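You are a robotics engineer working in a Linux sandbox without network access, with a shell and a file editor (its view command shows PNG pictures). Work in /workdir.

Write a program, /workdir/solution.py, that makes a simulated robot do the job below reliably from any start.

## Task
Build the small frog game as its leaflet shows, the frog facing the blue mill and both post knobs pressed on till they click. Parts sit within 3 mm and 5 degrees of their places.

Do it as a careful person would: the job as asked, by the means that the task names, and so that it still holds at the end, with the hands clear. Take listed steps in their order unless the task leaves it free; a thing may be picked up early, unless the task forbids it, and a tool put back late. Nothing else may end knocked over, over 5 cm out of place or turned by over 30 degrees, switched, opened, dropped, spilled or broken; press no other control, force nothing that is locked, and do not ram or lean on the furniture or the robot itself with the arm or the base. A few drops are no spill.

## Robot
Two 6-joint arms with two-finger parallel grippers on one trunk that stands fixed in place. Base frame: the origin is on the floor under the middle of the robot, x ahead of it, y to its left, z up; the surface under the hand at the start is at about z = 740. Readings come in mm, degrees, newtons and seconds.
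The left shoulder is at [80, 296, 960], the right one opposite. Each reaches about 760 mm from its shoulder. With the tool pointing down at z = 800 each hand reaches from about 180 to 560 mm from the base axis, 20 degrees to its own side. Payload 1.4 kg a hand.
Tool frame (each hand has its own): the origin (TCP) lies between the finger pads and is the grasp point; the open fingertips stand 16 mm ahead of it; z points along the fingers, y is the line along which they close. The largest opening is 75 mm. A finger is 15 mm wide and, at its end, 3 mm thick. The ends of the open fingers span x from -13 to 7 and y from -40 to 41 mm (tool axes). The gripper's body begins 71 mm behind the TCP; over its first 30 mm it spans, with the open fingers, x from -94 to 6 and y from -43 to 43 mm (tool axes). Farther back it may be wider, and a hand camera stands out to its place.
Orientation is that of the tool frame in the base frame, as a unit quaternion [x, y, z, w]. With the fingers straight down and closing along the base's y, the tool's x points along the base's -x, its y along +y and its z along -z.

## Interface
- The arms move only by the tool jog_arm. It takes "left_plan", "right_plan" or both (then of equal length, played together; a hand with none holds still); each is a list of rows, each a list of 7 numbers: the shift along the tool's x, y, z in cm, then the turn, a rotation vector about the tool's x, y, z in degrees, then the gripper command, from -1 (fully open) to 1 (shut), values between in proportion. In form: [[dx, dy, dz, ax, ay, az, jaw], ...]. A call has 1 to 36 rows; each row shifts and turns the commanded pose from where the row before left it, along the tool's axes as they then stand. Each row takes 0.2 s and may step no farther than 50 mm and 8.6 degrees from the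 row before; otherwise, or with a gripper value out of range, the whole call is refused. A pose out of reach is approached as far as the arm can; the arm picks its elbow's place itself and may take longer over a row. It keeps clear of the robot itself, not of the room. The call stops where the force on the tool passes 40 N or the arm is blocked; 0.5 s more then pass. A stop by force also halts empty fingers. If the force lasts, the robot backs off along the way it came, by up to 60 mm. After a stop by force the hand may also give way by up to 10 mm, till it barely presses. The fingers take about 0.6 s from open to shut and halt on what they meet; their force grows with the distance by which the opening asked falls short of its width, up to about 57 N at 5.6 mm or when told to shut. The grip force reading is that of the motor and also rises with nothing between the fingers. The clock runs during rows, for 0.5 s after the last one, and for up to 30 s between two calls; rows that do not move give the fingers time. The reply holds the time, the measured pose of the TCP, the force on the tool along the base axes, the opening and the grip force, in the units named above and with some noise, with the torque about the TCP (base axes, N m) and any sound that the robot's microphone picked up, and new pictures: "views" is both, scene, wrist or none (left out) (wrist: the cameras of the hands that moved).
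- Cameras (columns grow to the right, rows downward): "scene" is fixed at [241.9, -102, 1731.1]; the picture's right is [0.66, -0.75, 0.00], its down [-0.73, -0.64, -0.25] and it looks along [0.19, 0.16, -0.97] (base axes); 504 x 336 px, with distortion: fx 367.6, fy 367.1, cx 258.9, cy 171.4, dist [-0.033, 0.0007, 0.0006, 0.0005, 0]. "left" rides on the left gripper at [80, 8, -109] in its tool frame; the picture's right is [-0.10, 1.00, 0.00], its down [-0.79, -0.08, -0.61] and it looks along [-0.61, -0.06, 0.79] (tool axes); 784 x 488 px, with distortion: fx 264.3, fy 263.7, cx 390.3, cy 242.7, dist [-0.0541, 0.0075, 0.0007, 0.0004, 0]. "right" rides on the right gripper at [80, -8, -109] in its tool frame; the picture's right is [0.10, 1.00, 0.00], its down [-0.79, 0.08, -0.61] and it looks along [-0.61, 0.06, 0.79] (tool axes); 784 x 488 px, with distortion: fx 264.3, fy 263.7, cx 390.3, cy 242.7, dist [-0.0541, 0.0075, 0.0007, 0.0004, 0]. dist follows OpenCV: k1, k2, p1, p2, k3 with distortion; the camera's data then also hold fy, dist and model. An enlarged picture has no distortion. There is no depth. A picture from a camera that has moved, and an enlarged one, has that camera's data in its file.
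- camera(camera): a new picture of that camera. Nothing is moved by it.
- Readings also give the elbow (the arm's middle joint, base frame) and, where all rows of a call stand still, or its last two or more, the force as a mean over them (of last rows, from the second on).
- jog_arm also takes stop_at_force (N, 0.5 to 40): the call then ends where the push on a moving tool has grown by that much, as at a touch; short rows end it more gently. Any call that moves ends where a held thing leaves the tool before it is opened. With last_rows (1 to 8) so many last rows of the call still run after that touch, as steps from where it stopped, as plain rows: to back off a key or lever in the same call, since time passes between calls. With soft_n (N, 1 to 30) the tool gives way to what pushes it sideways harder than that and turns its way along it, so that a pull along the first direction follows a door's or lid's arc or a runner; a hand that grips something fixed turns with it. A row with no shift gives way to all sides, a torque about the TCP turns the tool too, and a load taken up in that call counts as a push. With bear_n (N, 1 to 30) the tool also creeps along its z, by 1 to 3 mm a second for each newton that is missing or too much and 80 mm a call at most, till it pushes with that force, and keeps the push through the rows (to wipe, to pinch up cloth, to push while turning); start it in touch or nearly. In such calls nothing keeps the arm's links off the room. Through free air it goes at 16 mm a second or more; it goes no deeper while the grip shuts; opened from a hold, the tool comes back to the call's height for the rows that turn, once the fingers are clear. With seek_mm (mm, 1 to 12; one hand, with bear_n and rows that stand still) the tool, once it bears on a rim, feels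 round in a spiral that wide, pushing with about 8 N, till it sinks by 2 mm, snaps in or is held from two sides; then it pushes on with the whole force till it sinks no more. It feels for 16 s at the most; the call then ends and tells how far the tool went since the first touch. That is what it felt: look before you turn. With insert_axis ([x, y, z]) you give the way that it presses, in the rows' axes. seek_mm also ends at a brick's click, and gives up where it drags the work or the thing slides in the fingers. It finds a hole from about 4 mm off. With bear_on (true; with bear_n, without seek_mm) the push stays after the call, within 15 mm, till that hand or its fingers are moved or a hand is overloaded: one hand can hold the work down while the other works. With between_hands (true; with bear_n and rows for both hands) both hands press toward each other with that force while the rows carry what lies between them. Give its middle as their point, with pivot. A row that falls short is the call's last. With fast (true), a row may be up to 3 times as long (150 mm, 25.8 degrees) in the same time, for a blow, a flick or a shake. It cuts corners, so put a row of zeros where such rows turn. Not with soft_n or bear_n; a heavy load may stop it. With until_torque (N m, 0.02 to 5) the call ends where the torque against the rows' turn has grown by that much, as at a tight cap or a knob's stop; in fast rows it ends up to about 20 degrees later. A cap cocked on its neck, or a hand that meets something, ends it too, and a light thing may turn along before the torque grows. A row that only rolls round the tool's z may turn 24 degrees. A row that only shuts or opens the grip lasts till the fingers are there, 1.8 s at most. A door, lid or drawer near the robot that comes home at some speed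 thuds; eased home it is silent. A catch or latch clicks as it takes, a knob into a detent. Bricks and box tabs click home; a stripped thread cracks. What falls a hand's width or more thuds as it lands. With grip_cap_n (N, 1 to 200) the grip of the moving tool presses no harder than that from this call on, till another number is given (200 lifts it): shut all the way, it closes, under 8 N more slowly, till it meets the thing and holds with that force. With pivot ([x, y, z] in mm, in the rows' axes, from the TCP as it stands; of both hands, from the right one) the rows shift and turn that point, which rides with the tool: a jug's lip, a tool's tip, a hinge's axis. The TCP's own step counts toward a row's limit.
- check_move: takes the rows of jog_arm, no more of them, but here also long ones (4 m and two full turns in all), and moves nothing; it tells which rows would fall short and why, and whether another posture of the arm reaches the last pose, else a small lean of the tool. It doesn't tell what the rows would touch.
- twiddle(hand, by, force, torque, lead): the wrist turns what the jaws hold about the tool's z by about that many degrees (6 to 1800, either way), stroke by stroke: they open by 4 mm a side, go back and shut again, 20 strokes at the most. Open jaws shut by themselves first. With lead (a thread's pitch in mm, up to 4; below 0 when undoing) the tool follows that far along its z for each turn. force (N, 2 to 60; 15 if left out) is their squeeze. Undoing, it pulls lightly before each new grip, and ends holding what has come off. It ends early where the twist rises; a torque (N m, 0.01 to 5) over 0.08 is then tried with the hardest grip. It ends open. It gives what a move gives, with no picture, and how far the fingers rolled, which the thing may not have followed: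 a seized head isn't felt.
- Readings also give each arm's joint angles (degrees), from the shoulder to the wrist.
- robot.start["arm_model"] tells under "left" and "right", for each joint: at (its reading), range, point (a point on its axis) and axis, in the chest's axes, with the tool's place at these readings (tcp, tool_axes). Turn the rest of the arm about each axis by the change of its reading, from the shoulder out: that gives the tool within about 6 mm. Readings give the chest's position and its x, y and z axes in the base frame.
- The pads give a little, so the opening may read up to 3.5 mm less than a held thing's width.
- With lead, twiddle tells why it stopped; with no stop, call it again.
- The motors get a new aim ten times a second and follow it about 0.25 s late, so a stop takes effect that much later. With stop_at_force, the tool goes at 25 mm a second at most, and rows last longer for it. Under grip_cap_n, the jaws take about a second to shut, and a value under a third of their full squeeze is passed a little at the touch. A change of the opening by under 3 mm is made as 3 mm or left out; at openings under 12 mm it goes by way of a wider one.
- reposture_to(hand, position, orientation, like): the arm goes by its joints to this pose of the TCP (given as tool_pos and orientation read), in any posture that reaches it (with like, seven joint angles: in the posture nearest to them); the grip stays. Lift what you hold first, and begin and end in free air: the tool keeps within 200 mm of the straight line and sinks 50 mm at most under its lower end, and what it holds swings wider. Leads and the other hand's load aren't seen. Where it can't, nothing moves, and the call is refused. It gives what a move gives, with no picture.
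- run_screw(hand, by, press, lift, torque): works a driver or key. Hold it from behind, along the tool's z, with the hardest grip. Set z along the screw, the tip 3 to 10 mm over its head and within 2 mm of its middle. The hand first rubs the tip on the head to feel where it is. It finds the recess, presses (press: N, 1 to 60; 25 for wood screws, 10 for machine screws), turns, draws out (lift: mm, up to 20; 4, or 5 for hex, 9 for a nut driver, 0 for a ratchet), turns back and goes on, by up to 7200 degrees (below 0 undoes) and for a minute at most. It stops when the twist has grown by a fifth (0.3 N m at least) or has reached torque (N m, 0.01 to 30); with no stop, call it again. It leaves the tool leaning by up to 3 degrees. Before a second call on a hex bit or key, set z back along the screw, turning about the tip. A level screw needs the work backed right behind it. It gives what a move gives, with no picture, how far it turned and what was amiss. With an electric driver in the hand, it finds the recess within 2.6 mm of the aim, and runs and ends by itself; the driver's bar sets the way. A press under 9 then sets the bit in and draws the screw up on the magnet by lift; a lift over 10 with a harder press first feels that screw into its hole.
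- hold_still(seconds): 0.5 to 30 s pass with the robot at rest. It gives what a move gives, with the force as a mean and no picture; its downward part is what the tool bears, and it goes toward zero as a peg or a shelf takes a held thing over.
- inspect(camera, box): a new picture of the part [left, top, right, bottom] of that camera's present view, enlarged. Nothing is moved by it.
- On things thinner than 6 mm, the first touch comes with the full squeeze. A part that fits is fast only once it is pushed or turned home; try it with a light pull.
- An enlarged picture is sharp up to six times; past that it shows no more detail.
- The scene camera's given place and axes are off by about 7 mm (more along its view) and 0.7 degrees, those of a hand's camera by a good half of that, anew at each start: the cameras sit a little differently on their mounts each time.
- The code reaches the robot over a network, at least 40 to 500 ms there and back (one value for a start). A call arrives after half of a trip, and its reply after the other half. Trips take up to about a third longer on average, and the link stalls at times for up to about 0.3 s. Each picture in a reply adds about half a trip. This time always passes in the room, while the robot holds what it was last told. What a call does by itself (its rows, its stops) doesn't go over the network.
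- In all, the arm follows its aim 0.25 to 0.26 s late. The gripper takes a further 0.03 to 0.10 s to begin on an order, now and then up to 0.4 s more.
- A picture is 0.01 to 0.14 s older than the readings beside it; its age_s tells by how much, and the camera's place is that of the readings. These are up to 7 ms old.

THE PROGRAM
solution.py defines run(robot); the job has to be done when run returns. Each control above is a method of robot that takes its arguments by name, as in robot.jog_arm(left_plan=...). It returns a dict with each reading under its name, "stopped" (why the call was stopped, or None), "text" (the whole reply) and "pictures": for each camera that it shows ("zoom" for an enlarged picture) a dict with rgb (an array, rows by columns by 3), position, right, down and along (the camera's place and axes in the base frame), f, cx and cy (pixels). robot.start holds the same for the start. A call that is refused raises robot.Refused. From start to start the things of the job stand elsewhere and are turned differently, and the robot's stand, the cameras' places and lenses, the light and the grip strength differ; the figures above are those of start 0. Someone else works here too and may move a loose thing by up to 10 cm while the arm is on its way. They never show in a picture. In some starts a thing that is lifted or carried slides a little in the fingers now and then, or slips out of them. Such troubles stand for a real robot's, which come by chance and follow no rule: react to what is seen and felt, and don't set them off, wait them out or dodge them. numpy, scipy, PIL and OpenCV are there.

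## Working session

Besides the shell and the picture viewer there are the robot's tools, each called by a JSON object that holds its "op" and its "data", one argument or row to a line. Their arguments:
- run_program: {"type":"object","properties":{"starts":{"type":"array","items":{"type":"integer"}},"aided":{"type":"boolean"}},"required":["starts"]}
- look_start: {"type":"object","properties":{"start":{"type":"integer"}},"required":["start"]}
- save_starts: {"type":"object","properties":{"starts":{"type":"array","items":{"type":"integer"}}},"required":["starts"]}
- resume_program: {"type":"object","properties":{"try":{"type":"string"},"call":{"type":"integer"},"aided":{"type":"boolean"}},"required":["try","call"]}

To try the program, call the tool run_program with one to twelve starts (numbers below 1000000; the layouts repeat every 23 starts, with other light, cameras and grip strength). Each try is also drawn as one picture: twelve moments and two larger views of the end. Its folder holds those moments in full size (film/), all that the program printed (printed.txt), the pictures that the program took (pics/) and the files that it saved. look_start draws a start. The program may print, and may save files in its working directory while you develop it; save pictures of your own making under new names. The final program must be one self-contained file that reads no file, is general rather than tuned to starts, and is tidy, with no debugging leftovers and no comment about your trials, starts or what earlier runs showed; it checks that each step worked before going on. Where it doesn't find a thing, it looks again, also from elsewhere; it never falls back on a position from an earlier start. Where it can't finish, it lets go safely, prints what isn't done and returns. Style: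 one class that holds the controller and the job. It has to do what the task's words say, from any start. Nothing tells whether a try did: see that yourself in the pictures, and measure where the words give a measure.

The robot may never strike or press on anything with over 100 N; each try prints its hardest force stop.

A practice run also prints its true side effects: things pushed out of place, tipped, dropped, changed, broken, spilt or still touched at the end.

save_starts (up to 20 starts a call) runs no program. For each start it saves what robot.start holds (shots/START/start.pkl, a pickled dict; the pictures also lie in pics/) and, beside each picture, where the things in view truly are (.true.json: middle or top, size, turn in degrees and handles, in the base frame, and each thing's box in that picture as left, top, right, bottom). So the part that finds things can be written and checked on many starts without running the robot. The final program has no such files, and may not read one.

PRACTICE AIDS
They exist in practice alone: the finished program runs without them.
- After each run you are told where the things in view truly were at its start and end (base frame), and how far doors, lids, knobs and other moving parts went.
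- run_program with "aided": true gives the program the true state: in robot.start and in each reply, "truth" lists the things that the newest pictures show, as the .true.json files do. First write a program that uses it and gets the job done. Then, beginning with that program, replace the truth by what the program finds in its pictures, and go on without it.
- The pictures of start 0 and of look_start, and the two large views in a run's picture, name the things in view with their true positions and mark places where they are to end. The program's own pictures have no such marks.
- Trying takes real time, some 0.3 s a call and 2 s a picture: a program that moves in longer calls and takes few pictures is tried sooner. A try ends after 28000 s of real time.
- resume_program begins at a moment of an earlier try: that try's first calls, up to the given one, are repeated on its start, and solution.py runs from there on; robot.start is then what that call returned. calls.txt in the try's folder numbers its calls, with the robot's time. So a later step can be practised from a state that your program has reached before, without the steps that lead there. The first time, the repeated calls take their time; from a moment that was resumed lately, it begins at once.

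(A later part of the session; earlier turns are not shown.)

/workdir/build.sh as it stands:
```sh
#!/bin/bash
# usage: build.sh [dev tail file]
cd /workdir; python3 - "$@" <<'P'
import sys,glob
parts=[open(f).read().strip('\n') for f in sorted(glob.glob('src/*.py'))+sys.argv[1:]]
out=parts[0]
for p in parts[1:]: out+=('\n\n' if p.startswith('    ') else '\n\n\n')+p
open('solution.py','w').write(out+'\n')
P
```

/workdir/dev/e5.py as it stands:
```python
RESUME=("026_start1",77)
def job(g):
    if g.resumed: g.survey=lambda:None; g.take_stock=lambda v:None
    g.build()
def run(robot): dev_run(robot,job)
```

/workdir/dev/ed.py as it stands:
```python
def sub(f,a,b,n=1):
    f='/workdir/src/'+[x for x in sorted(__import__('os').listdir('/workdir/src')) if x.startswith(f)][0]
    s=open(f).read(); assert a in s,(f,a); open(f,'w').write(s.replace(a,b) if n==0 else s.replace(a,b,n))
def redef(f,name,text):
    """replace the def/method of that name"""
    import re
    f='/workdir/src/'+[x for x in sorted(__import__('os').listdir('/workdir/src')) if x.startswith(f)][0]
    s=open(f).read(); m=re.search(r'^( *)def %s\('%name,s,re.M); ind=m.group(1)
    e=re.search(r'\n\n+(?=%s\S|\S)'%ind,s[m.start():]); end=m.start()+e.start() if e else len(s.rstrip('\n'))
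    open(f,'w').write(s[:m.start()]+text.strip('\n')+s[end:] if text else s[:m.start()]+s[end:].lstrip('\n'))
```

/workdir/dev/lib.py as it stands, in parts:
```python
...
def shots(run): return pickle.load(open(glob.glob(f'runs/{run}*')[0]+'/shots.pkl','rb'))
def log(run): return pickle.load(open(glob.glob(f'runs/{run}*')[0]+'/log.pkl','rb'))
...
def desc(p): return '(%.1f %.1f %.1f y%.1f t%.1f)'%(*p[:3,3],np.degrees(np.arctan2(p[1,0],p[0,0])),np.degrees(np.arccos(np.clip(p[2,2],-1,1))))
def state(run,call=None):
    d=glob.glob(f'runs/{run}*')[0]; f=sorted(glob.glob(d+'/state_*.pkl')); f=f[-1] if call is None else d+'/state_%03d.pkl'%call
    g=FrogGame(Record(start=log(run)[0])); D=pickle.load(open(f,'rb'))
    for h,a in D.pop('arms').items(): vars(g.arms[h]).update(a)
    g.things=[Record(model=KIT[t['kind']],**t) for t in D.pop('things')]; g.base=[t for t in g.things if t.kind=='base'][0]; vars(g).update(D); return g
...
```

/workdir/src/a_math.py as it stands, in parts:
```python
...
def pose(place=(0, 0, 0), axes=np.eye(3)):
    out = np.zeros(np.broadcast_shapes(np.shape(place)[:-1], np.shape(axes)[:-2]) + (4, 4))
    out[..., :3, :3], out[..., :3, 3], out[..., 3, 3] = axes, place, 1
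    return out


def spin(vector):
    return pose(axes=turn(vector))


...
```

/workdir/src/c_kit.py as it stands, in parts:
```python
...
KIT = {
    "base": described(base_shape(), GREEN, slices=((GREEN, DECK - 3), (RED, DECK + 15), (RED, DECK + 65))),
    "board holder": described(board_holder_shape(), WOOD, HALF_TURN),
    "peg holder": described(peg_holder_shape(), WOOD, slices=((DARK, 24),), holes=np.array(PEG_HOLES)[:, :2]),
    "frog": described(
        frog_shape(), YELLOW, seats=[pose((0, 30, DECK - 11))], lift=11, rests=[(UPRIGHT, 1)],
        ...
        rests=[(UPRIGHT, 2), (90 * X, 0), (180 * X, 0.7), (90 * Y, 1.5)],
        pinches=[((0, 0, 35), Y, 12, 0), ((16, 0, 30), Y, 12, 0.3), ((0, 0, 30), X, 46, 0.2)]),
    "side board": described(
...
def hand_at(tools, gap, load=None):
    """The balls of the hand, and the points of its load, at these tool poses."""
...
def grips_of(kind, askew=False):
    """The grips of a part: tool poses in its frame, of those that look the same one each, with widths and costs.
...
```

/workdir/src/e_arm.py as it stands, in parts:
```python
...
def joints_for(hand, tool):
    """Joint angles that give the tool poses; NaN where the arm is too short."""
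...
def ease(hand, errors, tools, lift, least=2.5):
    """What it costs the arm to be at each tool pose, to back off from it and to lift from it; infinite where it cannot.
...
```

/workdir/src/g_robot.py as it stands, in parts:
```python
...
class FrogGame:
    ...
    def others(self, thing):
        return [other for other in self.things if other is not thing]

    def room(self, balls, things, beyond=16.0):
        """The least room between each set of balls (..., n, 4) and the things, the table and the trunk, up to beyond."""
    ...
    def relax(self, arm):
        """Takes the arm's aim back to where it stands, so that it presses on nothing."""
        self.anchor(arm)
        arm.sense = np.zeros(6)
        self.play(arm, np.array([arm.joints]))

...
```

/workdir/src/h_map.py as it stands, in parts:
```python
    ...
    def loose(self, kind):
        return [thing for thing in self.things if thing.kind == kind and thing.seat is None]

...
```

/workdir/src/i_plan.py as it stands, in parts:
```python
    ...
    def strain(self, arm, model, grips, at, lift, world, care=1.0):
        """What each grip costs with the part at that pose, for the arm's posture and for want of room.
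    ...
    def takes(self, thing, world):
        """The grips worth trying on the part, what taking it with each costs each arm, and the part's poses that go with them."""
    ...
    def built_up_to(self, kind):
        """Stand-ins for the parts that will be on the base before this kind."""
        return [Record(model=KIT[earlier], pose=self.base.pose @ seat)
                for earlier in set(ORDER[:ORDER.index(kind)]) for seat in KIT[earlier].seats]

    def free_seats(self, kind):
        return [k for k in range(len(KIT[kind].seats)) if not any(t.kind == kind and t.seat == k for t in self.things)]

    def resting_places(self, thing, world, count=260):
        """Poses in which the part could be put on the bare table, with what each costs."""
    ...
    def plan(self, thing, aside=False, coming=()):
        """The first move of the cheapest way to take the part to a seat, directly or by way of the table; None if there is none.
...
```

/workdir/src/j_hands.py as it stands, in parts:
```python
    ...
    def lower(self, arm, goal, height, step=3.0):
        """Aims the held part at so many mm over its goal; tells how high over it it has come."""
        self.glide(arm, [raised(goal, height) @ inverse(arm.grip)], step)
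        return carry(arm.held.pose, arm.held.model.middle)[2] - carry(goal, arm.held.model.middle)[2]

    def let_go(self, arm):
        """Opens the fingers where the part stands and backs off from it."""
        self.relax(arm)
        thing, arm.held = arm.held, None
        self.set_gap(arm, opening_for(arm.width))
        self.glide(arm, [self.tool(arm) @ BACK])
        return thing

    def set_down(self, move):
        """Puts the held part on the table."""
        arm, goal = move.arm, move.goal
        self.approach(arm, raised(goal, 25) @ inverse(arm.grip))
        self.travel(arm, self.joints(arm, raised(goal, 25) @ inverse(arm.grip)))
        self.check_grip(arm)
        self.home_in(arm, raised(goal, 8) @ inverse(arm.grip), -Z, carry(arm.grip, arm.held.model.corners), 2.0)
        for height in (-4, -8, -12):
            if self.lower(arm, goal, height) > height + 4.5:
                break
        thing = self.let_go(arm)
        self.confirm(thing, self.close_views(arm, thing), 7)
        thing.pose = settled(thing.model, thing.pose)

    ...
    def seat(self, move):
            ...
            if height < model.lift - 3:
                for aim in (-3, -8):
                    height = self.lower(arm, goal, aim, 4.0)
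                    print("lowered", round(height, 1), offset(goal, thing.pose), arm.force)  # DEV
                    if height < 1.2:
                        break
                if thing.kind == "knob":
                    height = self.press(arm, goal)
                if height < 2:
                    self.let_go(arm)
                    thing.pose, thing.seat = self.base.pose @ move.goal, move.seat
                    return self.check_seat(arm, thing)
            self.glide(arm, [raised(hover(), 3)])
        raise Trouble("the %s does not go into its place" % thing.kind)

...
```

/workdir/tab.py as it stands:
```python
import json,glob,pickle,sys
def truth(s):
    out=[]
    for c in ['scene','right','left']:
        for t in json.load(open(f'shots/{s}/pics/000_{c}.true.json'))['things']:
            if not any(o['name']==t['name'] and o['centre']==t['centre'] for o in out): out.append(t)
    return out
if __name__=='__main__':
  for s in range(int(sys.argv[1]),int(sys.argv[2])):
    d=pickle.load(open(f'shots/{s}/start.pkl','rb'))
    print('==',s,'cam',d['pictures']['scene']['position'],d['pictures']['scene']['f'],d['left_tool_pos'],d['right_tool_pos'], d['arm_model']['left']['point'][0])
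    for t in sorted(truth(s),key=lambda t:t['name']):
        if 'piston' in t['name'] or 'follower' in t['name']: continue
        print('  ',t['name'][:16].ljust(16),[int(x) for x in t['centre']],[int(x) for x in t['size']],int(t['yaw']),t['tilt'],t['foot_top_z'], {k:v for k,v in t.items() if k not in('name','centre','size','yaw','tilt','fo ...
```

View /workdir/pics/b.png

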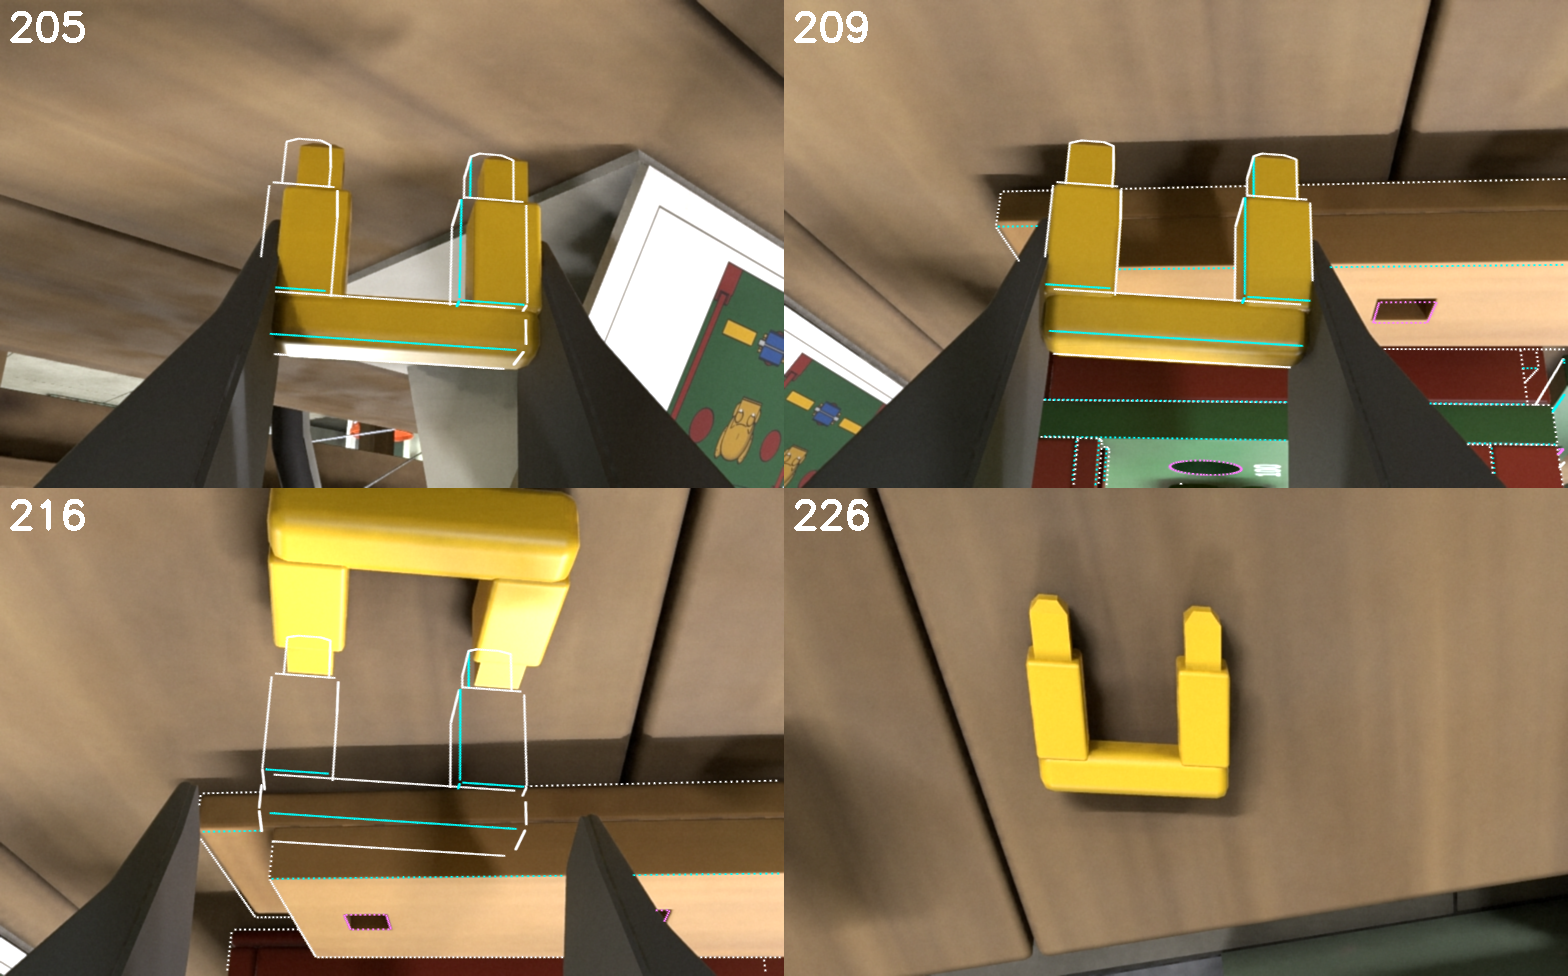

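```bash
cd /workdir && export OMP_NUM_THREADS=1; cat src/e_arm.py; python3 - <<'P'
exec(open('dev/lib.py').read())
st,L=log('029')
for i,(n,k,o,a) in enumerate(L):
    if i>=205 and i<216 and 'right_tool_pos' in o:
        rd=pose(o['right_tool_pos'],Rotation.from_quat(o['right_orientation']).as_matrix())
        print(i+1,n,joints_for('right',rd),joints_for('right',a['right'])-joints_for('right',rd), a['right'][:3,3]-rd[:3,3])
g=state('029'); print(g.arms['right'].bias)
P
```

```text
# ---------------------------------------------------------------- arms

HANDS = ("left", "right")
SHOULDER = {"left": np.array([60.0, 300.0, 960.0]), "right": np.array([60.0, -300.0, 960.0])}
UPPER, FORE, WRIST, BEND = 264.0, 252.3, 74.0, 13.77
LINKS = np.array([(20, 0, 0), (0, 0, UPPER), (0, 0, FORE), (0, 0, WRIST), (0, 0, 0), (44, 0, 166.3)], float)
AXES = np.array([Z, Y, Y, Y, X, Z])
LOWEST = np.array([-140, -60, 8, BEND - 88, -88, -118])
HIGHEST = np.array([140, 118, 140, BEND + 88, 88, 118])
PLAY = np.array([0.15, 0.04, 0, 0, 0.05, 0.03])       # degrees by which a link trails its motor
GIVE = np.array([0, 0.05, 0.1, 0.3, 0.8, 0.3])        # degrees for each N m
WEIGHTS = ((1, (0, 0, 150), 11.8), (2, (0, 0, 140), 8.8), (3, (0, 0, 50), 3.9), (5, (10, 0, 50), 9.8))     # link, where, N
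MOST_SLIP = 8.0     # degrees of a joint that an error of the arm's footing can amount to
TRUNK = np.array([(167, 411, 849), (30, 288, 1022)])        # the outer corners of the robot's two blocks
BULK = ((2, 0 * Z, 90), (2, 85 * Z, 90), (2, 170 * Z, 90), (3, 0 * Z, 42), (4, 0 * Z, 42),
        (6, (-44, 0, -90), 77), (6, (70, -8, -109), 27), (6, (70, 8, -109), 27), (6, (-5, 0, -10), 44))


def chain(hand, joints):
    """The frames of the six links, each at its joint, and then of the tool, for any stack of joint angles."""
    frames, end = [], pose(SHOULDER[hand])
    for axis, link, angle in zip(AXES, LINKS, np.moveaxis(np.radians(joints), -1, 0)):
        cross, angle = np.cross(np.eye(3), axis), np.asarray(angle)[..., None, None]
        frames.append(end @ pose(axes=np.eye(3) + np.sin(angle) * cross + (1 - np.cos(angle)) * cross @ cross))
        end = frames[-1] @ pose(link)
    return frames + [end]


def tool_at(hand, joints):
    return chain(hand, joints)[-1]


def joints_for(hand, tool):
    """Joint angles that give the tool poses; NaN where the arm is too short."""
    x, z = tool[..., :3, 0], tool[..., :3, 2]
    wrist = carry(tool, -LINKS[5]) - SHOULDER[hand]
    swing = np.arctan2(wrist[..., 1], wrist[..., 0])
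    out, side = (np.stack([np.cos(a), np.sin(a), 0 * a], -1) for a in (swing, swing + np.pi / 2))
    pitch = np.arctan2((z * out).sum(-1), z[..., 2]) % (2 * np.pi)
    level = np.cos(pitch)[..., None] * out - np.sin(pitch)[..., None] * Z
    r, h = norm(wrist[..., :2]) - LINKS[0, 0] - WRIST * np.sin(pitch), wrist[..., 2] - WRIST * np.cos(pitch)
    cosine = (r * r + h * h - UPPER ** 2 - FORE ** 2) / (2 * UPPER * FORE)
    elbow = np.arccos(np.where(np.abs(cosine) < 1, cosine, np.nan))
    lift = np.arctan2(r, h) - np.arctan2(FORE * np.sin(elbow), UPPER + FORE * np.cos(elbow))
    return np.degrees(np.stack([swing, lift, elbow, pitch - lift - elbow, -np.arcsin(np.clip((z * side).sum(-1), -1, 1)),
                                np.arctan2((x * np.cross(z, level)).sum(-1), (x * level).sum(-1))], -1))


def bulk_of(hand, joints):
    """The middles of the balls round the arm."""
    frames = chain(hand, joints)
    return np.stack([carry(frames[link], point) for link, point, _ in BULK], -2)


def leeway(hand, joints):
    """How many degrees the joints are inside their ranges and short of bringing the arm to the trunk.

    A nearly straight elbow gains little reach for a degree.
    """
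    margins = np.array(np.nan_to_num(np.minimum((joints - LOWEST) * (1, 1, 0.4, 1, 1, 1), HIGHEST - joints), nan=-99).min(-1))
    points = bulk_of(hand, joints[margins > -3])
    points[..., 1] = np.abs(points[..., 1])
    rooms = norm(np.maximum(points[..., None, :] - TRUNK, 0)).min(-1) - [radius for _, _, radius in BULK]
    margins[margins > -3] = np.minimum(margins[margins > -3], (rooms.min(-1) - 7) / 2.5)
    return margins


def slip(hand, errors, joints):
    """By how much the joints' true angles exceed their readings.

    The errors are those of the joints' zeros and of the arm's footing. The links also give under their own weight.
    """
    frames = np.stack(chain(hand, joints), -3)
    axes, origins = (frames[..., :6, :3, :3] @ AXES[..., None])[..., 0], frames[..., :3, 3]
    torques = sum(np.cross(carry(frames[..., link, :, :], middle)[..., None, :] - origins[..., :6, :], -Z * newtons / 1000)
                  * (np.arange(6) <= link)[:, None] for link, middle, newtons in WEIGHTS)
    slopes = np.concatenate([np.radians(np.cross(axes, origins[..., 6:, :] - origins[..., :6, :])), axes], -1)
    shift = errors[6:9] + np.radians(np.cross(errors[9:12], origins[..., 6, :] - SHOULDER[hand]))
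    twist = np.concatenate(np.broadcast_arrays(shift, errors[9:12]), -1)
    footing = np.linalg.solve(np.swapaxes(slopes, -1, -2), twist[..., None])[..., 0]
    footing *= MOST_SLIP / np.maximum(np.abs(footing).max(-1), MOST_SLIP)[..., None]
    return errors[:6] + footing + (torques * axes).sum(-1) * GIVE


def true_tool(hand, errors, joints):
    """Where the tool is at these joint readings."""
    return tool_at(hand, joints + slip(hand, errors, joints))


def readings_for(hand, errors, tool, rounds=4):
    """The joint readings at which the tool truly has these poses."""
    true = joints_for(hand, tool)
    readings = true - errors[:6]
    near = ((readings > LOWEST - MOST_SLIP) & (readings < HIGHEST + MOST_SLIP)).all(-1)
    for _ in range(rounds):
        readings[near] = true[near] - slip(hand, errors, readings[near])
    return readings


def ease(hand, errors, tools, lift, least=2.5):
    """What it costs the arm to be at each tool pose, to back off from it and to lift from it; infinite where it cannot.

    Joints near their ends cost more, and so does a leaning tool.
    """
    margins = np.full(tools.shape[:-2], 99.0)
    for outer, inner in ((pose(lift * Z), np.eye(4)), (np.eye(4), np.eye(4)), (np.eye(4), BACK)):
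        good = margins > least
        margins[good] = np.minimum(margins[good], leeway(hand, readings_for(hand, errors, outer @ tools[good] @ inner, 1)))
    return np.where(margins > least, 2.5 * ramp(margins, 13, 2.5) ** 2 + 1.2 * (1 + tools[..., 2, 2]), np.inf)


def room_between(joints):
    """The room between the two arms, with the joint angles given by hand."""
    left, right = (bulk_of(hand, joints[hand]) for hand in HANDS)
    return norm(left[..., :, None, :] - right[..., None, :, :]).min((-1, -2)) - 130
206 jog_arm [-12.65  27.37  82.68  65.66 -29.78 -96.23] [-0.36 -0.78 -0.45  1.09 -0.47 -0.68] [-0.32 -1.02  7.21]
208 jog_arm [-12.28  36.74  84.36  54.55 -29.95 -96.25] [ 0.12  0.62  0.01 -0.08 -0.34  0.32] [-1.37  2.15 -4.07]
210 jog_arm [-12.13  38.98  85.27  51.77 -29.95 -96.2 ] [ 0.04  0.53 -0.08 -0.08 -0.23  0.35] [-0.86  1.15 -3.15]
211 jog_arm [-12.12  40.23  85.38  50.46 -29.59 -95.96] [ 0.02  0.84  0.29 -0.82  0.39  0.22] [-1.66 -0.68 -6.98]
212 jog_arm [-12.06  40.18  85.55  50.05 -29.7  -95.82] [-0.04  1.41  0.3  -1.11 -0.4   0.08] [ -1.91   1.29 -10.21]
213 jog_arm [-12.35  40.15  85.29  50.35 -29.77 -96.2 ] [ 0.02 -0.12 -0.13 -0.12  0.23  0.27] [ 1.41 -0.86  1.22]
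214 jog_arm [-12.41  40.14  85.45  49.98 -29.88 -96.19] [ 0.08 -0.11 -0.29  0.25  0.35  0.27] [ 0.91 -0.66  1.52]
215 jog_arm [-14.51  37.91  82.76  56.3  -29.72 -98.59] [-0.35 -1.1  -0.16 -0.09  0.01 -0.35] [ 4.09 -3.7   8.41]
[ 0.07 -0.14 -0.02  0.18  0.26 -0.09]
```

```bash
cd /workdir && export OMP_NUM_THREADS=1; cat dev/t21.py; cat > dev/t46.py <<'P'
exec(open('dev/lib.py').read())
g=state('029',192)
b=g.loose('bridge')[0]
print([ (k,desc(p)) for k,p in shots('029')[-1]['things'] if k=='bridge'])
m=KIT['bridge']
b.pose=pose((469,-372,746))@spin(169*Z)@spin(90*X)@pose(-m.middle)
gr=g.takes(b,g.others(b))
print(len(gr.cost), np.isfinite(gr.take).sum(0))
later=g.others(b)+g.built_up_to('bridge')
put=np.array([g.strain(a,m,gr,g.base.pose@m.seats[g.free_seats('bridge')[0]],20,later)[0] for a in g.arms.values()])
for i in range(len(gr.cost)):
    if gr.depth[i]==4 and (np.isfinite(gr.take[i]).any() or np.isfinite(put[:,i]).any()): print(i,gr.width[i],gr.pose[i][:3,3],gr.pose[i][:3,2],gr.pose[i][:3,0],gr.take[i],put[:,i])
pl,c=g.resting_places(b,later); print(len(pl))
cv2.imwrite('pics/b.png',cv2.resize(np.uint8(g.bare*255),None,fx=3,fy=3,interpolation=0))
t=time.time(); mv=g.plan(b); print(mv and (mv.cost,desc(mv.goal)),time.time()-t)
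P
python3 dev/t46.py
```

```text
exec(open('dev/lib.py').read())
from tab import truth
NAMES={'small frog game base':'base','brass frog':'frog','blue mill':'mill','yellow bridge':'bridge','sloping side board':'side board','lettered back board':'back board','top rail':'rail','yellow sun':'sun','post knob':'knob','board holder':'board holder','peg holder':'peg holder'}
class R:
    def __init__(s,st): s.start=pickle.load(open(f'shots/{st}/start.pkl','rb'))
def world(st):
    g=FrogGame(R(st))
    for t in truth(st):
        k=NAMES.get(t['name'])
        if not k: continue
        m=KIT[k]; ax=turn(t['yaw']*Z)
        if (t['tilt'] or 0)>80: ax=ax@(turn(90*Y) if k=='bridge' and t['centre'][2]>755 else turn(90*X))
        at=pose(t['centre'],ax)@pose(-m.middle); th=g.add(k,settled(m,at) if t['centre'][2]<785 else at)
        if k=='base': g.base=th; th.pose=levelled(at)
    G=table_grid(4.); feet=np.vstack([carry(t.pose,t.model.corners) for t in g.things]); g.bare=((G[...,:2]>feet[:,:2].min(0))&(G[...,:2]<feet[:,:2].max(0))).all(-1)&(G[...,0]<g.base.pose[0,3]+150)
    return g
def show(g,m):
    T=(m.goal if m.seat is None else g.base.pose@m.goal)@m.grip.pose
    return '%s%s w%d c%.1f t%d/%d%s'%(m.thing.kind[:4],m.arm.name[0].upper(),m.grip.width,m.cost,np.degrees(np.arccos(-(m.start@m.grip.pose)[2,2])),np.degrees(np.arccos(-T[2,2])),'' if m.seat is not None else ' >(%d,%d,%d)'%(*m.goal[:2,3],np.degrees(np.arccos(np.clip(m.goal[2,2],-1,1)))))
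if __name__=='__main__':
  for st in map(int,sys.argv[1:]):
    g=world(st); out=[]; t0=time.time()
    for kind in ORDER:
        for _ in range(4):
            th=g.shut_in(kind)
            if not th: break
            m=g.plan(th,True)
            if not m: out.append('STUCK '+th.kind); break
            out.append('aside '+show(g,m)); th.pose=m.goal
        for _ in range(4):
            ms=[m for m in (g.plan(t) for t in g.loose(kind)) if m]
            if not ms:
                out.append('FAIL '+kind); th=g.loose(kind)[0]; th.seat=g.free_seats(kind)[0]; th.pose=g.base.pose@th.model.seats[th.seat]; break
            m=min(ms,key=lambda m:m.cost); out.append(show(g,m))
            m.thing.pose,m.thing.seat=(m.goal if m.seat is None else g.base.pose@m.goal),m.seat
            if m.seat is not None: break
    print(st,'%.0fs'%(time.time()-t0),' | '.join(out),flush=True)
[('bridge', '(406.6 -141.7 772.6 y89.6 t0.0)')]
540 [0 9]
2 12.0 [ 0.  0. 39.] [ 0.  0. -1.] [-1.  0.  0.] [inf inf] [0.39 0.  ]
5 12.0 [ 0.56  0.   38.96] [-0.14  0.   -0.99] [-0.99  0.    0.14] [inf inf] [ inf 0.28]
8 12.0 [ 0.56  0.   38.96] [-0.14  0.   -0.99] [ 0.99  0.   -0.14] [inf inf] [0.01 0.01]
11 12.0 [ 1.1   0.   38.85] [-0.28  0.   -0.96] [-0.96  0.    0.28] [inf inf] [ inf 5.22]
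14 12.0 [ 1.1   0.   38.85] [-0.28  0.   -0.96] [ 0.96  0.   -0.28] [inf inf] [0.05 0.05]
20 12.0 [ 1.63  0.   38.65] [-0.41  0.   -0.91] [ 0.91  0.   -0.41] [inf inf] [0.1 0.1]
26 12.0 [ 2.12  0.   38.39] [-0.53  0.   -0.85] [ 0.85  0.   -0.53] [inf inf] [0.18 0.18]
32 12.0 [ 2.57  0.   38.06] [-0.64  0.   -0.77] [ 0.77  0.   -0.64] [inf inf] [1.88 0.28]
140 12.0 [16.  0. 34.] [ 0.  0. -1.] [1. 0. 0.] [inf inf] [0. 0.]
146 12.0 [16.56  0.   33.96] [-0.14  0.   -0.99] [ 0.99  0.   -0.14] [inf inf] [0.27 0.01]
152 12.0 [17.1   0.   33.85] [-0.28  0.   -0.96] [ 0.96  0.   -0.28] [inf inf] [1.87 0.07]
158 12.0 [17.63  0.   33.65] [-0.41  0.   -0.91] [ 0.91  0.   -0.41] [inf inf] [ inf 0.21]
164 12.0 [18.12  0.   33.39] [-0.53  0.   -0.85] [ 0.85  0.   -0.53] [inf inf] [ inf 0.93]
170 12.0 [18.57  0.   33.06] [-0.64  0.   -0.77] [ 0.77  0.   -0.64] [inf inf] [ inf 2.62]
377 12.0 [13.43  0.   33.06] [ 0.64  0.   -0.77] [-0.77  0.   -0.64] [inf inf] [0.44 0.87]
383 12.0 [13.88  0.   33.39] [ 0.53  0.   -0.85] [-0.85  0.   -0.53] [inf inf] [0.38 1.43]
389 12.0 [14.37  0.   33.65] [ 0.41  0.   -0.91] [-0.91  0.   -0.41] [inf inf] [0.37 3.  ]
395 12.0 [14.9   0.   33.85] [ 0.28  0.   -0.96] [-0.96  0.   -0.28] [inf inf] [1.01  inf]
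398 12.0 [14.9   0.   33.85] [ 0.28  0.   -0.96] [0.96 0.   0.28] [inf inf] [ inf 0.47]
401 12.0 [15.44  0.   33.96] [ 0.14  0.   -0.99] [-0.99  0.   -0.14] [inf inf] [2.98  inf]
404 12.0 [15.44  0.   33.96] [ 0.14  0.   -0.99] [0.99 0.   0.14] [inf inf] [ inf 0.01]
260
None 1.6823837757110596
```

```bash
cd /workdir && export OMP_NUM_THREADS=1; cat > dev/t46.py <<'P'
exec(open('dev/lib.py').read())
g=state('029',192)
b=g.loose('bridge')[0]
m=KIT['bridge']
b.pose=pose((469,-372,746))@spin(169*Z)@spin(90*X)@pose(-m.middle)
gr=grips_of('bridge')
later=g.others(b)+g.built_up_to('bridge')
seat=g.base.pose@m.seats[g.free_seats('bridge')[0]]
a=g.arms['right']
for i in range(len(gr.cost)):
    if gr.width[i]==46 and gr.depth[i]>12 and gr.pose[i][2,2]<0:
        T=seat@m.same@gr.pose[i]; P=b.pose@m.same@gr.pose[i]
        print(i,gr.pose[i][:3,2],gr.pose[i][:3,0],'seat',ease('right',a.errors,T,20),[g.room(hand_at(T,w),later).round(1) for w in (46,53,61)],'| flat',ease('right',a.errors,P,20),g.room(hand_at(P,61),later))
P
python3 dev/t46.py
```

```text
405 [ 0.  0. -1.] [0. 1. 0.] seat [inf  0.] [array([3.4, 4.4]), array([1.2, 0.9]), array([-0.8,  0.3])] | flat [inf inf] [-92. -93.]
408 [ 0.    0.14 -0.99] [0.   0.99 0.14] seat [ inf 0.16] [array([3.4, 4.4]), array([0.5, 0.9]), array([-0.5,  0.4])] | flat [inf inf] [-113.67  -74.72]
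411 [ 0.    0.14 -0.99] [ 0.   -0.99 -0.14] seat [0.01  inf] [array([4.4, 4.4]), array([0.9, 1. ]), array([ 0.3, -1. ])] | flat [inf inf] [-109.65  -77.65]
414 [ 0.    0.28 -0.96] [0.   0.96 0.28] seat [inf inf] [array([1.6, 0.6]), array([0.1, 0.6]), array([-1.2,  0.3])] | flat [inf inf] [-137.98  -55.15]
417 [ 0.    0.28 -0.96] [ 0.   -0.96 -0.28] seat [0.05  inf] [array([4.4, 4.4]), array([0.9, 0.9]), array([ 0.5, -1.1])] | flat [inf inf] [-124.34  -63.97]
420 [ 0.    0.41 -0.91] [0.   0.91 0.41] seat [inf inf] [array([-0.1, -7.7]), array([-2. , -7.7]), array([-2.8, -7.7])] | flat [inf inf] [-160.46  -34.69]
423 [ 0.    0.41 -0.91] [ 0.   -0.91 -0.41] seat [0.1 inf] [array([3.6, 4.4]), array([0.9, 0.9]), array([ 0.5, -1.1])] | flat [inf inf] [-136.78  -51.93]
426 [ 0.    0.53 -0.85] [0.   0.85 0.53] seat [inf inf] [array([ -1. , -14.5]), array([ -4.3, -14.5]), array([ -5.4, -14.5])] | flat [inf inf] [-180.67  -13.73]
429 [ 0.    0.53 -0.85] [ 0.   -0.85 -0.53] seat [0.18  inf] [array([ 2.6, -1.1]), array([ 0.9, -1.1]), array([ 0.5, -1.1])] | flat [ inf 1.09] [-146.74  -35.46]
432 [ 0.    0.64 -0.77] [0.   0.77 0.64] seat [inf inf] [array([ -1.4, -18.1]), array([ -4.5, -18.1]), array([ -8.5, -18.1])] | flat [ inf 2.71] [-198.23   -0.14]
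435 [ 0.    0.64 -0.77] [ 0.   -0.77 -0.64] seat [0.28  inf] [array([ 2.4, -1.1]), array([ 0.7, -1.1]), array([-0.2, -1.1])] | flat [ inf 0.43] [-154.02  -25.84]
438 [ 0.    0.74 -0.67] [0.   0.67 0.74] seat [inf inf] [array([ -3.3, -19.1]), array([ -4.5, -19.1]), array([ -8.5, -19.1])] | flat [ inf 0.47] [-212.78    0.09]
441 [ 0.    0.74 -0.67] [ 0.   -0.67 -0.74] seat [0.4 inf] [array([0.9, 0. ]), array([-0.8,  0. ]), array([-0.9, -0.7])] | flat [ inf 0.31] [-158.47  -19.84]
444 [ 0.    0.83 -0.56] [0.   0.56 0.83] seat [inf inf] [array([ -5., -19.]), array([ -5.9, -19. ]), array([ -8.5, -19. ])] | flat [ inf 0.21] [-224.05    0.44]
447 [ 0.    0.83 -0.56] [ 0.   -0.56 -0.83] seat [0.55  inf] [array([-1.7,  0.7]), array([-2. ,  0.7]), array([-1.5, -0.2])] | flat [ inf 0.21] [-174.84  -12.93]
450 [ 0.    0.9  -0.44] [0.   0.44 0.9 ] seat [inf inf] [array([ -5.7, -21.4]), array([ -7.3, -21.4]), array([-10. , -21.4])] | flat [ inf 0.12] [-231.81    0.89]
453 [ 0.    0.9  -0.44] [ 0.   -0.44 -0.9 ] seat [0.79  inf] [array([ -3. , -10.4]), array([ -3.9, -10.4]), array([ -5.3, -10.4])] | flat [ inf 0.12] [-193.24    0.71]
456 [ 0.    0.95 -0.31] [0.   0.31 0.95] seat [inf inf] [array([ -8.4, -31.4]), array([ -8.4, -31.4]), array([-10.3, -31.4])] | flat [ inf 0.06] [-235.92    1.45]
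459 [ 0.    0.95 -0.31] [ 0.   -0.31 -0.95] seat [0.95  inf] [array([ -3.1, -14.7]), array([ -5.8, -14.7]), array([ -7.9, -14.7])] | flat [ inf 0.06] [-208.73    1.6 ]
462 [ 0.    0.98 -0.17] [0.   0.17 0.98] seat [inf inf] [array([-17.3, -38.6]), array([-17.3, -38.6]), array([-17.3, -38.6])] | flat [ inf 0.02] [-236.29    2.09]
465 [ 0.    0.98 -0.17] [ 0.   -0.17 -0.98] seat [inf inf] [array([-13.3, -17.2]), array([-13.3, -17.2]), array([-13.3, -17.2])] | flat [ inf 0.02] [-221.01    2.18]
468 [ 0.    1.   -0.03] [0.   0.03 1.  ] seat [inf inf] [array([-31.9, -42.9]), array([-31.9, -42.9]), array([-31.9, -42.9])] | flat [inf  0.] [-232.92    2.81]
471 [ 0.    1.   -0.03] [ 0.   -0.03 -1.  ] seat [inf inf] [array([-32., -32.]), array([-32., -32.]), array([-32., -32.])] | flat [inf  0.] [-229.85    2.83]
```

```bash
cd /workdir && export OMP_NUM_THREADS=1; python3 - <<'P'
exec(open('dev/ed.py').read())
sub('c',"((0, 0, 30), X, 46, 0.2)]","((0, 0, 30), X, 46, 0.2), ((0, 3, 30), X, 46, 0.5)]")
sub('j','''        for height in (-4, -8, -12):
            if self.lower(arm, goal, height) > height + 4.5:
                break
''','''        height = self.lower(arm, goal, 3)
        for aim in np.arange(0.5, -10, -2.5):
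            before, height = height, self.lower(arm, goal, aim)
            print("down", aim, round(height, 1), arm.force)  # DEV
            if before - height < 1 and height < 4 and height > aim + 1.5:
                break
''')
sub('j','''        self.relax(arm)
        thing, arm.held = arm.held, None
''','''        thing, arm.held = arm.held, None
''')
sub('j','''                if height < 2:
                    self.let_go(arm)
''','''                if height < 2:
                    self.relax(arm)
                    self.let_go(arm)
''')
P
cat > dev/t46.py <<'P'
exec(open('dev/lib.py').read())
g=state('029',192)
b=g.loose('bridge')[0]
m=KIT['bridge']
b.pose=pose((469,-372,746))@spin(169*Z)@spin(90*X)@pose(-m.middle)
for _ in range(4):
    t=time.time(); mv=g.plan(b); print(mv and (mv.cost,mv.grip.width,mv.grip.depth,desc(mv.goal),mv.seat),time.time()-t)
    if mv is None or mv.seat is not None: break
    b.pose=mv.goal
P
python3 dev/t46.py; sed -i 's/^RESUME=.*/RESUME=("029_start1",192)/' dev/e5.py; ./build.sh dev/hooks.py dev/e5.py
```

```text
(np.float64(16.72211428964046), np.float64(46.0), np.float64(12.5), '(615.4 -312.7 746.0 y-103.5 t90.0)', None) 3.9695794582366943
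(np.float64(9.593329286863973), np.float64(46.0), np.float64(12.5), '(588.0 -324.0 740.0 y154.7 t0.0)', None) 2.085806369781494
(np.float64(0.09297192974803464), np.float64(12.0), np.float64(4.0), '(-58.0 -50.0 32.6 y0.0 t0.0)', 1) 0.5218629837036133
```

{"op": "resume_program", "data": {
  "try": "029_start1",
  "call": 192
}}

```text
start 1: the program ran to its end; ended at 1513 s after 524 calls; force stops 0; side effects: fg knob1 is still touched; picture: runs/030_start1/film.png
truly, at the start (base frame, mm): small frog game base middle [455.0, -80.0, 818.0], turned -90.0 degrees; brass frog middle [308.0, -13.0, 777.0], turned -76.0 degrees; blue mill middle [510.0, -351.0, 753.0], turned 38.0 degrees; yellow bridge middle [431.0, -336.0, 760.0], turned -166.0 degrees; sloping side board middle [457.0, 72.0, 785.0], turned 9.0 degrees; yellow bridge middle [647.0, -306.0, 760.0], turned 126.0 degrees; sloping side board middle [451.0, 109.0, 785.0], turned 9.0 degrees; lettered back board middle [445.0, 147.0, 794.0], turned 9.0 degrees; top rail middle [316.0, -44.0, 746.0], turned -83.0 degrees; yellow sun middle [371.0, -356.0, 766.0], turned -135.0 degrees; post knob middle [504.0, 253.0, 753.0], turned 42.0 degrees; post knob middle [595.0, 32.0, 753.0], turned 137.0 degrees; brass follower middle [340.0, 500.0, 745.0], turned -90.0 degrees; peg holder middle [415.0, -260.0, 752.0], turned -90.0 degrees; piston wing nut middle [430.0, 470.0, 751.0], turned -90.0 degrees; piston spacer middle [340.0, 600.0, 752.0], turned -90.0 degrees
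truly, at the end (base frame, mm): small frog game base middle [455.0, -80.0, 818.0], turned -90.0 degrees; brass frog middle [480.0, -81.0, 797.0], turned -90.0 degrees; blue mill middle [405.0, -80.0, 807.0], turned 90.0 degrees; yellow bridge middle [405.0, -139.0, 794.0], turned -90.0 degrees; sloping side board middle [455.0, 19.0, 820.0], turned 0.0 degrees; yellow bridge middle [406.0, -23.0, 794.0], turned -90.0 degrees; sloping side board middle [456.0, -179.0, 820.0], turned 0.0 degrees; lettered back board middle [539.0, -79.0, 829.0], turned 90.0 degrees; top rail middle [539.0, -80.0, 881.0], turned 90.0 degrees; yellow sun middle [371.0, -356.0, 766.0], turned -135.0 degrees; post knob middle [539.0, 19.0, 901.0], turned 90.0 degrees; post knob middle [278.0, 347.0, 980.0], turned -145.0 degrees; peg holder middle [415.0, -260.0, 752.0], turned -90.0 degrees; board holder middle [450.0, 110.0, 754.0], turned 9.0 degrees; scrap tray middle [550.0, 470.0, 753.0], turned -90.0 degrees
0.   0.1  0.   0.1 -0. ]
hover knob [ 0.8 -0.4 16.6 -0.5 -0.1 -0.2] 0.97
entered 6.9 [ 1.2 -0.2  6.9 -0.1 -0.6  0.1] [3.3, -1.5, 4.2]
lowered 1.8 [ 0.6 -0.8  1.8 -0.1 -0.6 -0.3] [-2.9, 1.9, 1.8]
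lowered 1.6 [ 0.6 -1.2  1.6 -0.3 -0.8 -0.2] [2.3, -0.3, 7.1]
press -8 1.4 [ 0.4 -1.1  1.4 -0.3 -0.8 -0.1] [-8.0, 2.9, 1.0]  turn about the tool's z of: [110.0, -130.0]
chest position: [-0.1, 0.1, 960.1]
chest axes: [[1.0, 0.0, 0.0001], [0.0, 1.0, 0.0], [-0.0001, 0.0, 1.0]]
press -13 1.2 [ 0.7 -1.3  1.2 -0.5 -1.1 -0.1] [-1.2, 1.7, 7.2] bout the tool's z of: [110.0, -130.0]
chest position: [-0.3, 0.2, 960.1]
chest axes: [[1.0, 0.0, 0.0002], [0.0, 1.0, -0.0001], [-0.0002, 0.0001, 1.0]]
press -18 1.0 [ 0.7 -1.3  1.  -0.7 -1.2 -0. ] [1.6, 0.0, 9.2] bout the tool's z of: [110.0, -130.0]
chest position: [-0.3, 0.2, 960.1]
chest axes: [[1.0, 0.0, 0.0002], [0.0, 1.0, -0.0001], [-0.0002, 0.0001, 1.0]]
press -23 0.8 [ 0.9 -1.2  0.8 -0.8 -1.5 -0. ] [0.2, 0.6, 10.5] bout the tool's z of: [110.0, -130.0]
chest position: [-0.3, 0.2, 960.1]
chest axes: [[1.0, 0.0, 0.0003], [0.0, 1.0, -0.0001], [-0.0003, 0.0001, 1.0]]
press -28 -0.2 [ 0.6 -1.4 -0.1 -1.2 -1.9  0.3] [-0.5, 1.2, 10.8] l's z of: [110.0, -130.0]
chest position: [-0.3, 0.2, 960.1]
chest axes: [[1.0, 0.0, 0.0003], [0.0, 1.0, -0.0001], [-0.0003, 0.0001, 1.0]]
heard: snap
press -33 -0.5 [ 0.7 -1.6 -0.5 -1.3 -2.   0.1] [-4.4, 2.4, 10.0] bout the tool's z of: [100.0, -130.0]
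chest position: [-0.3, 0.2, 960.1]
chest axes: [[1.0, 0.0, 0.0003], [0.0, 1.0, -0.0001], [-0.0003, 0.0001, 1.0]]
press -38 -0.8 [ 0.9 -1.8 -0.8 -1.3 -2.1  0.1] [-4.0, 2.6, 12.3] bout the tool's z of: [100.0, -130.0]
chest position: [-0.4, 0.2, 960.1]
chest axes: [[1.0, 0.0, 0.0004], [0.0, 1.0, -0.0001], [-0.0004, 0.0001, 1.0]]
seated knob 0.54 496 [ 0.7 -0.2  1.  -0.2 -0.2 -0.1]
== call 700 t=1429 cpu=373 PICK knob left w29 d12 sq0 c9.2 tilt 48 from (599 28 740 y-164 t0) to (296 -120 740 y164 t0)
confirm knob 0.65 419 [ 0.1 -0.4 -2.  -0.1  0.2 -0.3]
confirm knob 0.5 834 [ 0.7 -0.3  0.7  0.   0.   0. ]
gripped knob 29.0 20.7 3.2
  in hand 0.43 383 [-0.  -2.5 -0.8  0.8 -0.2 -0.4]
Setback: there is nowhere to put the knob
Setback: there is nowhere to put the knob
Setback: there is nowhere to put the knob
Setback: there is nowhere to put the knob
Setback: there is nowhere to put the knob
Setback: there is nowhere to put the knob
Setback: there is nowhere to put the knob
Setback: there is nowhere to put the knob
Not done: knob, sun
end call 716 t=1513 cpu=765
```

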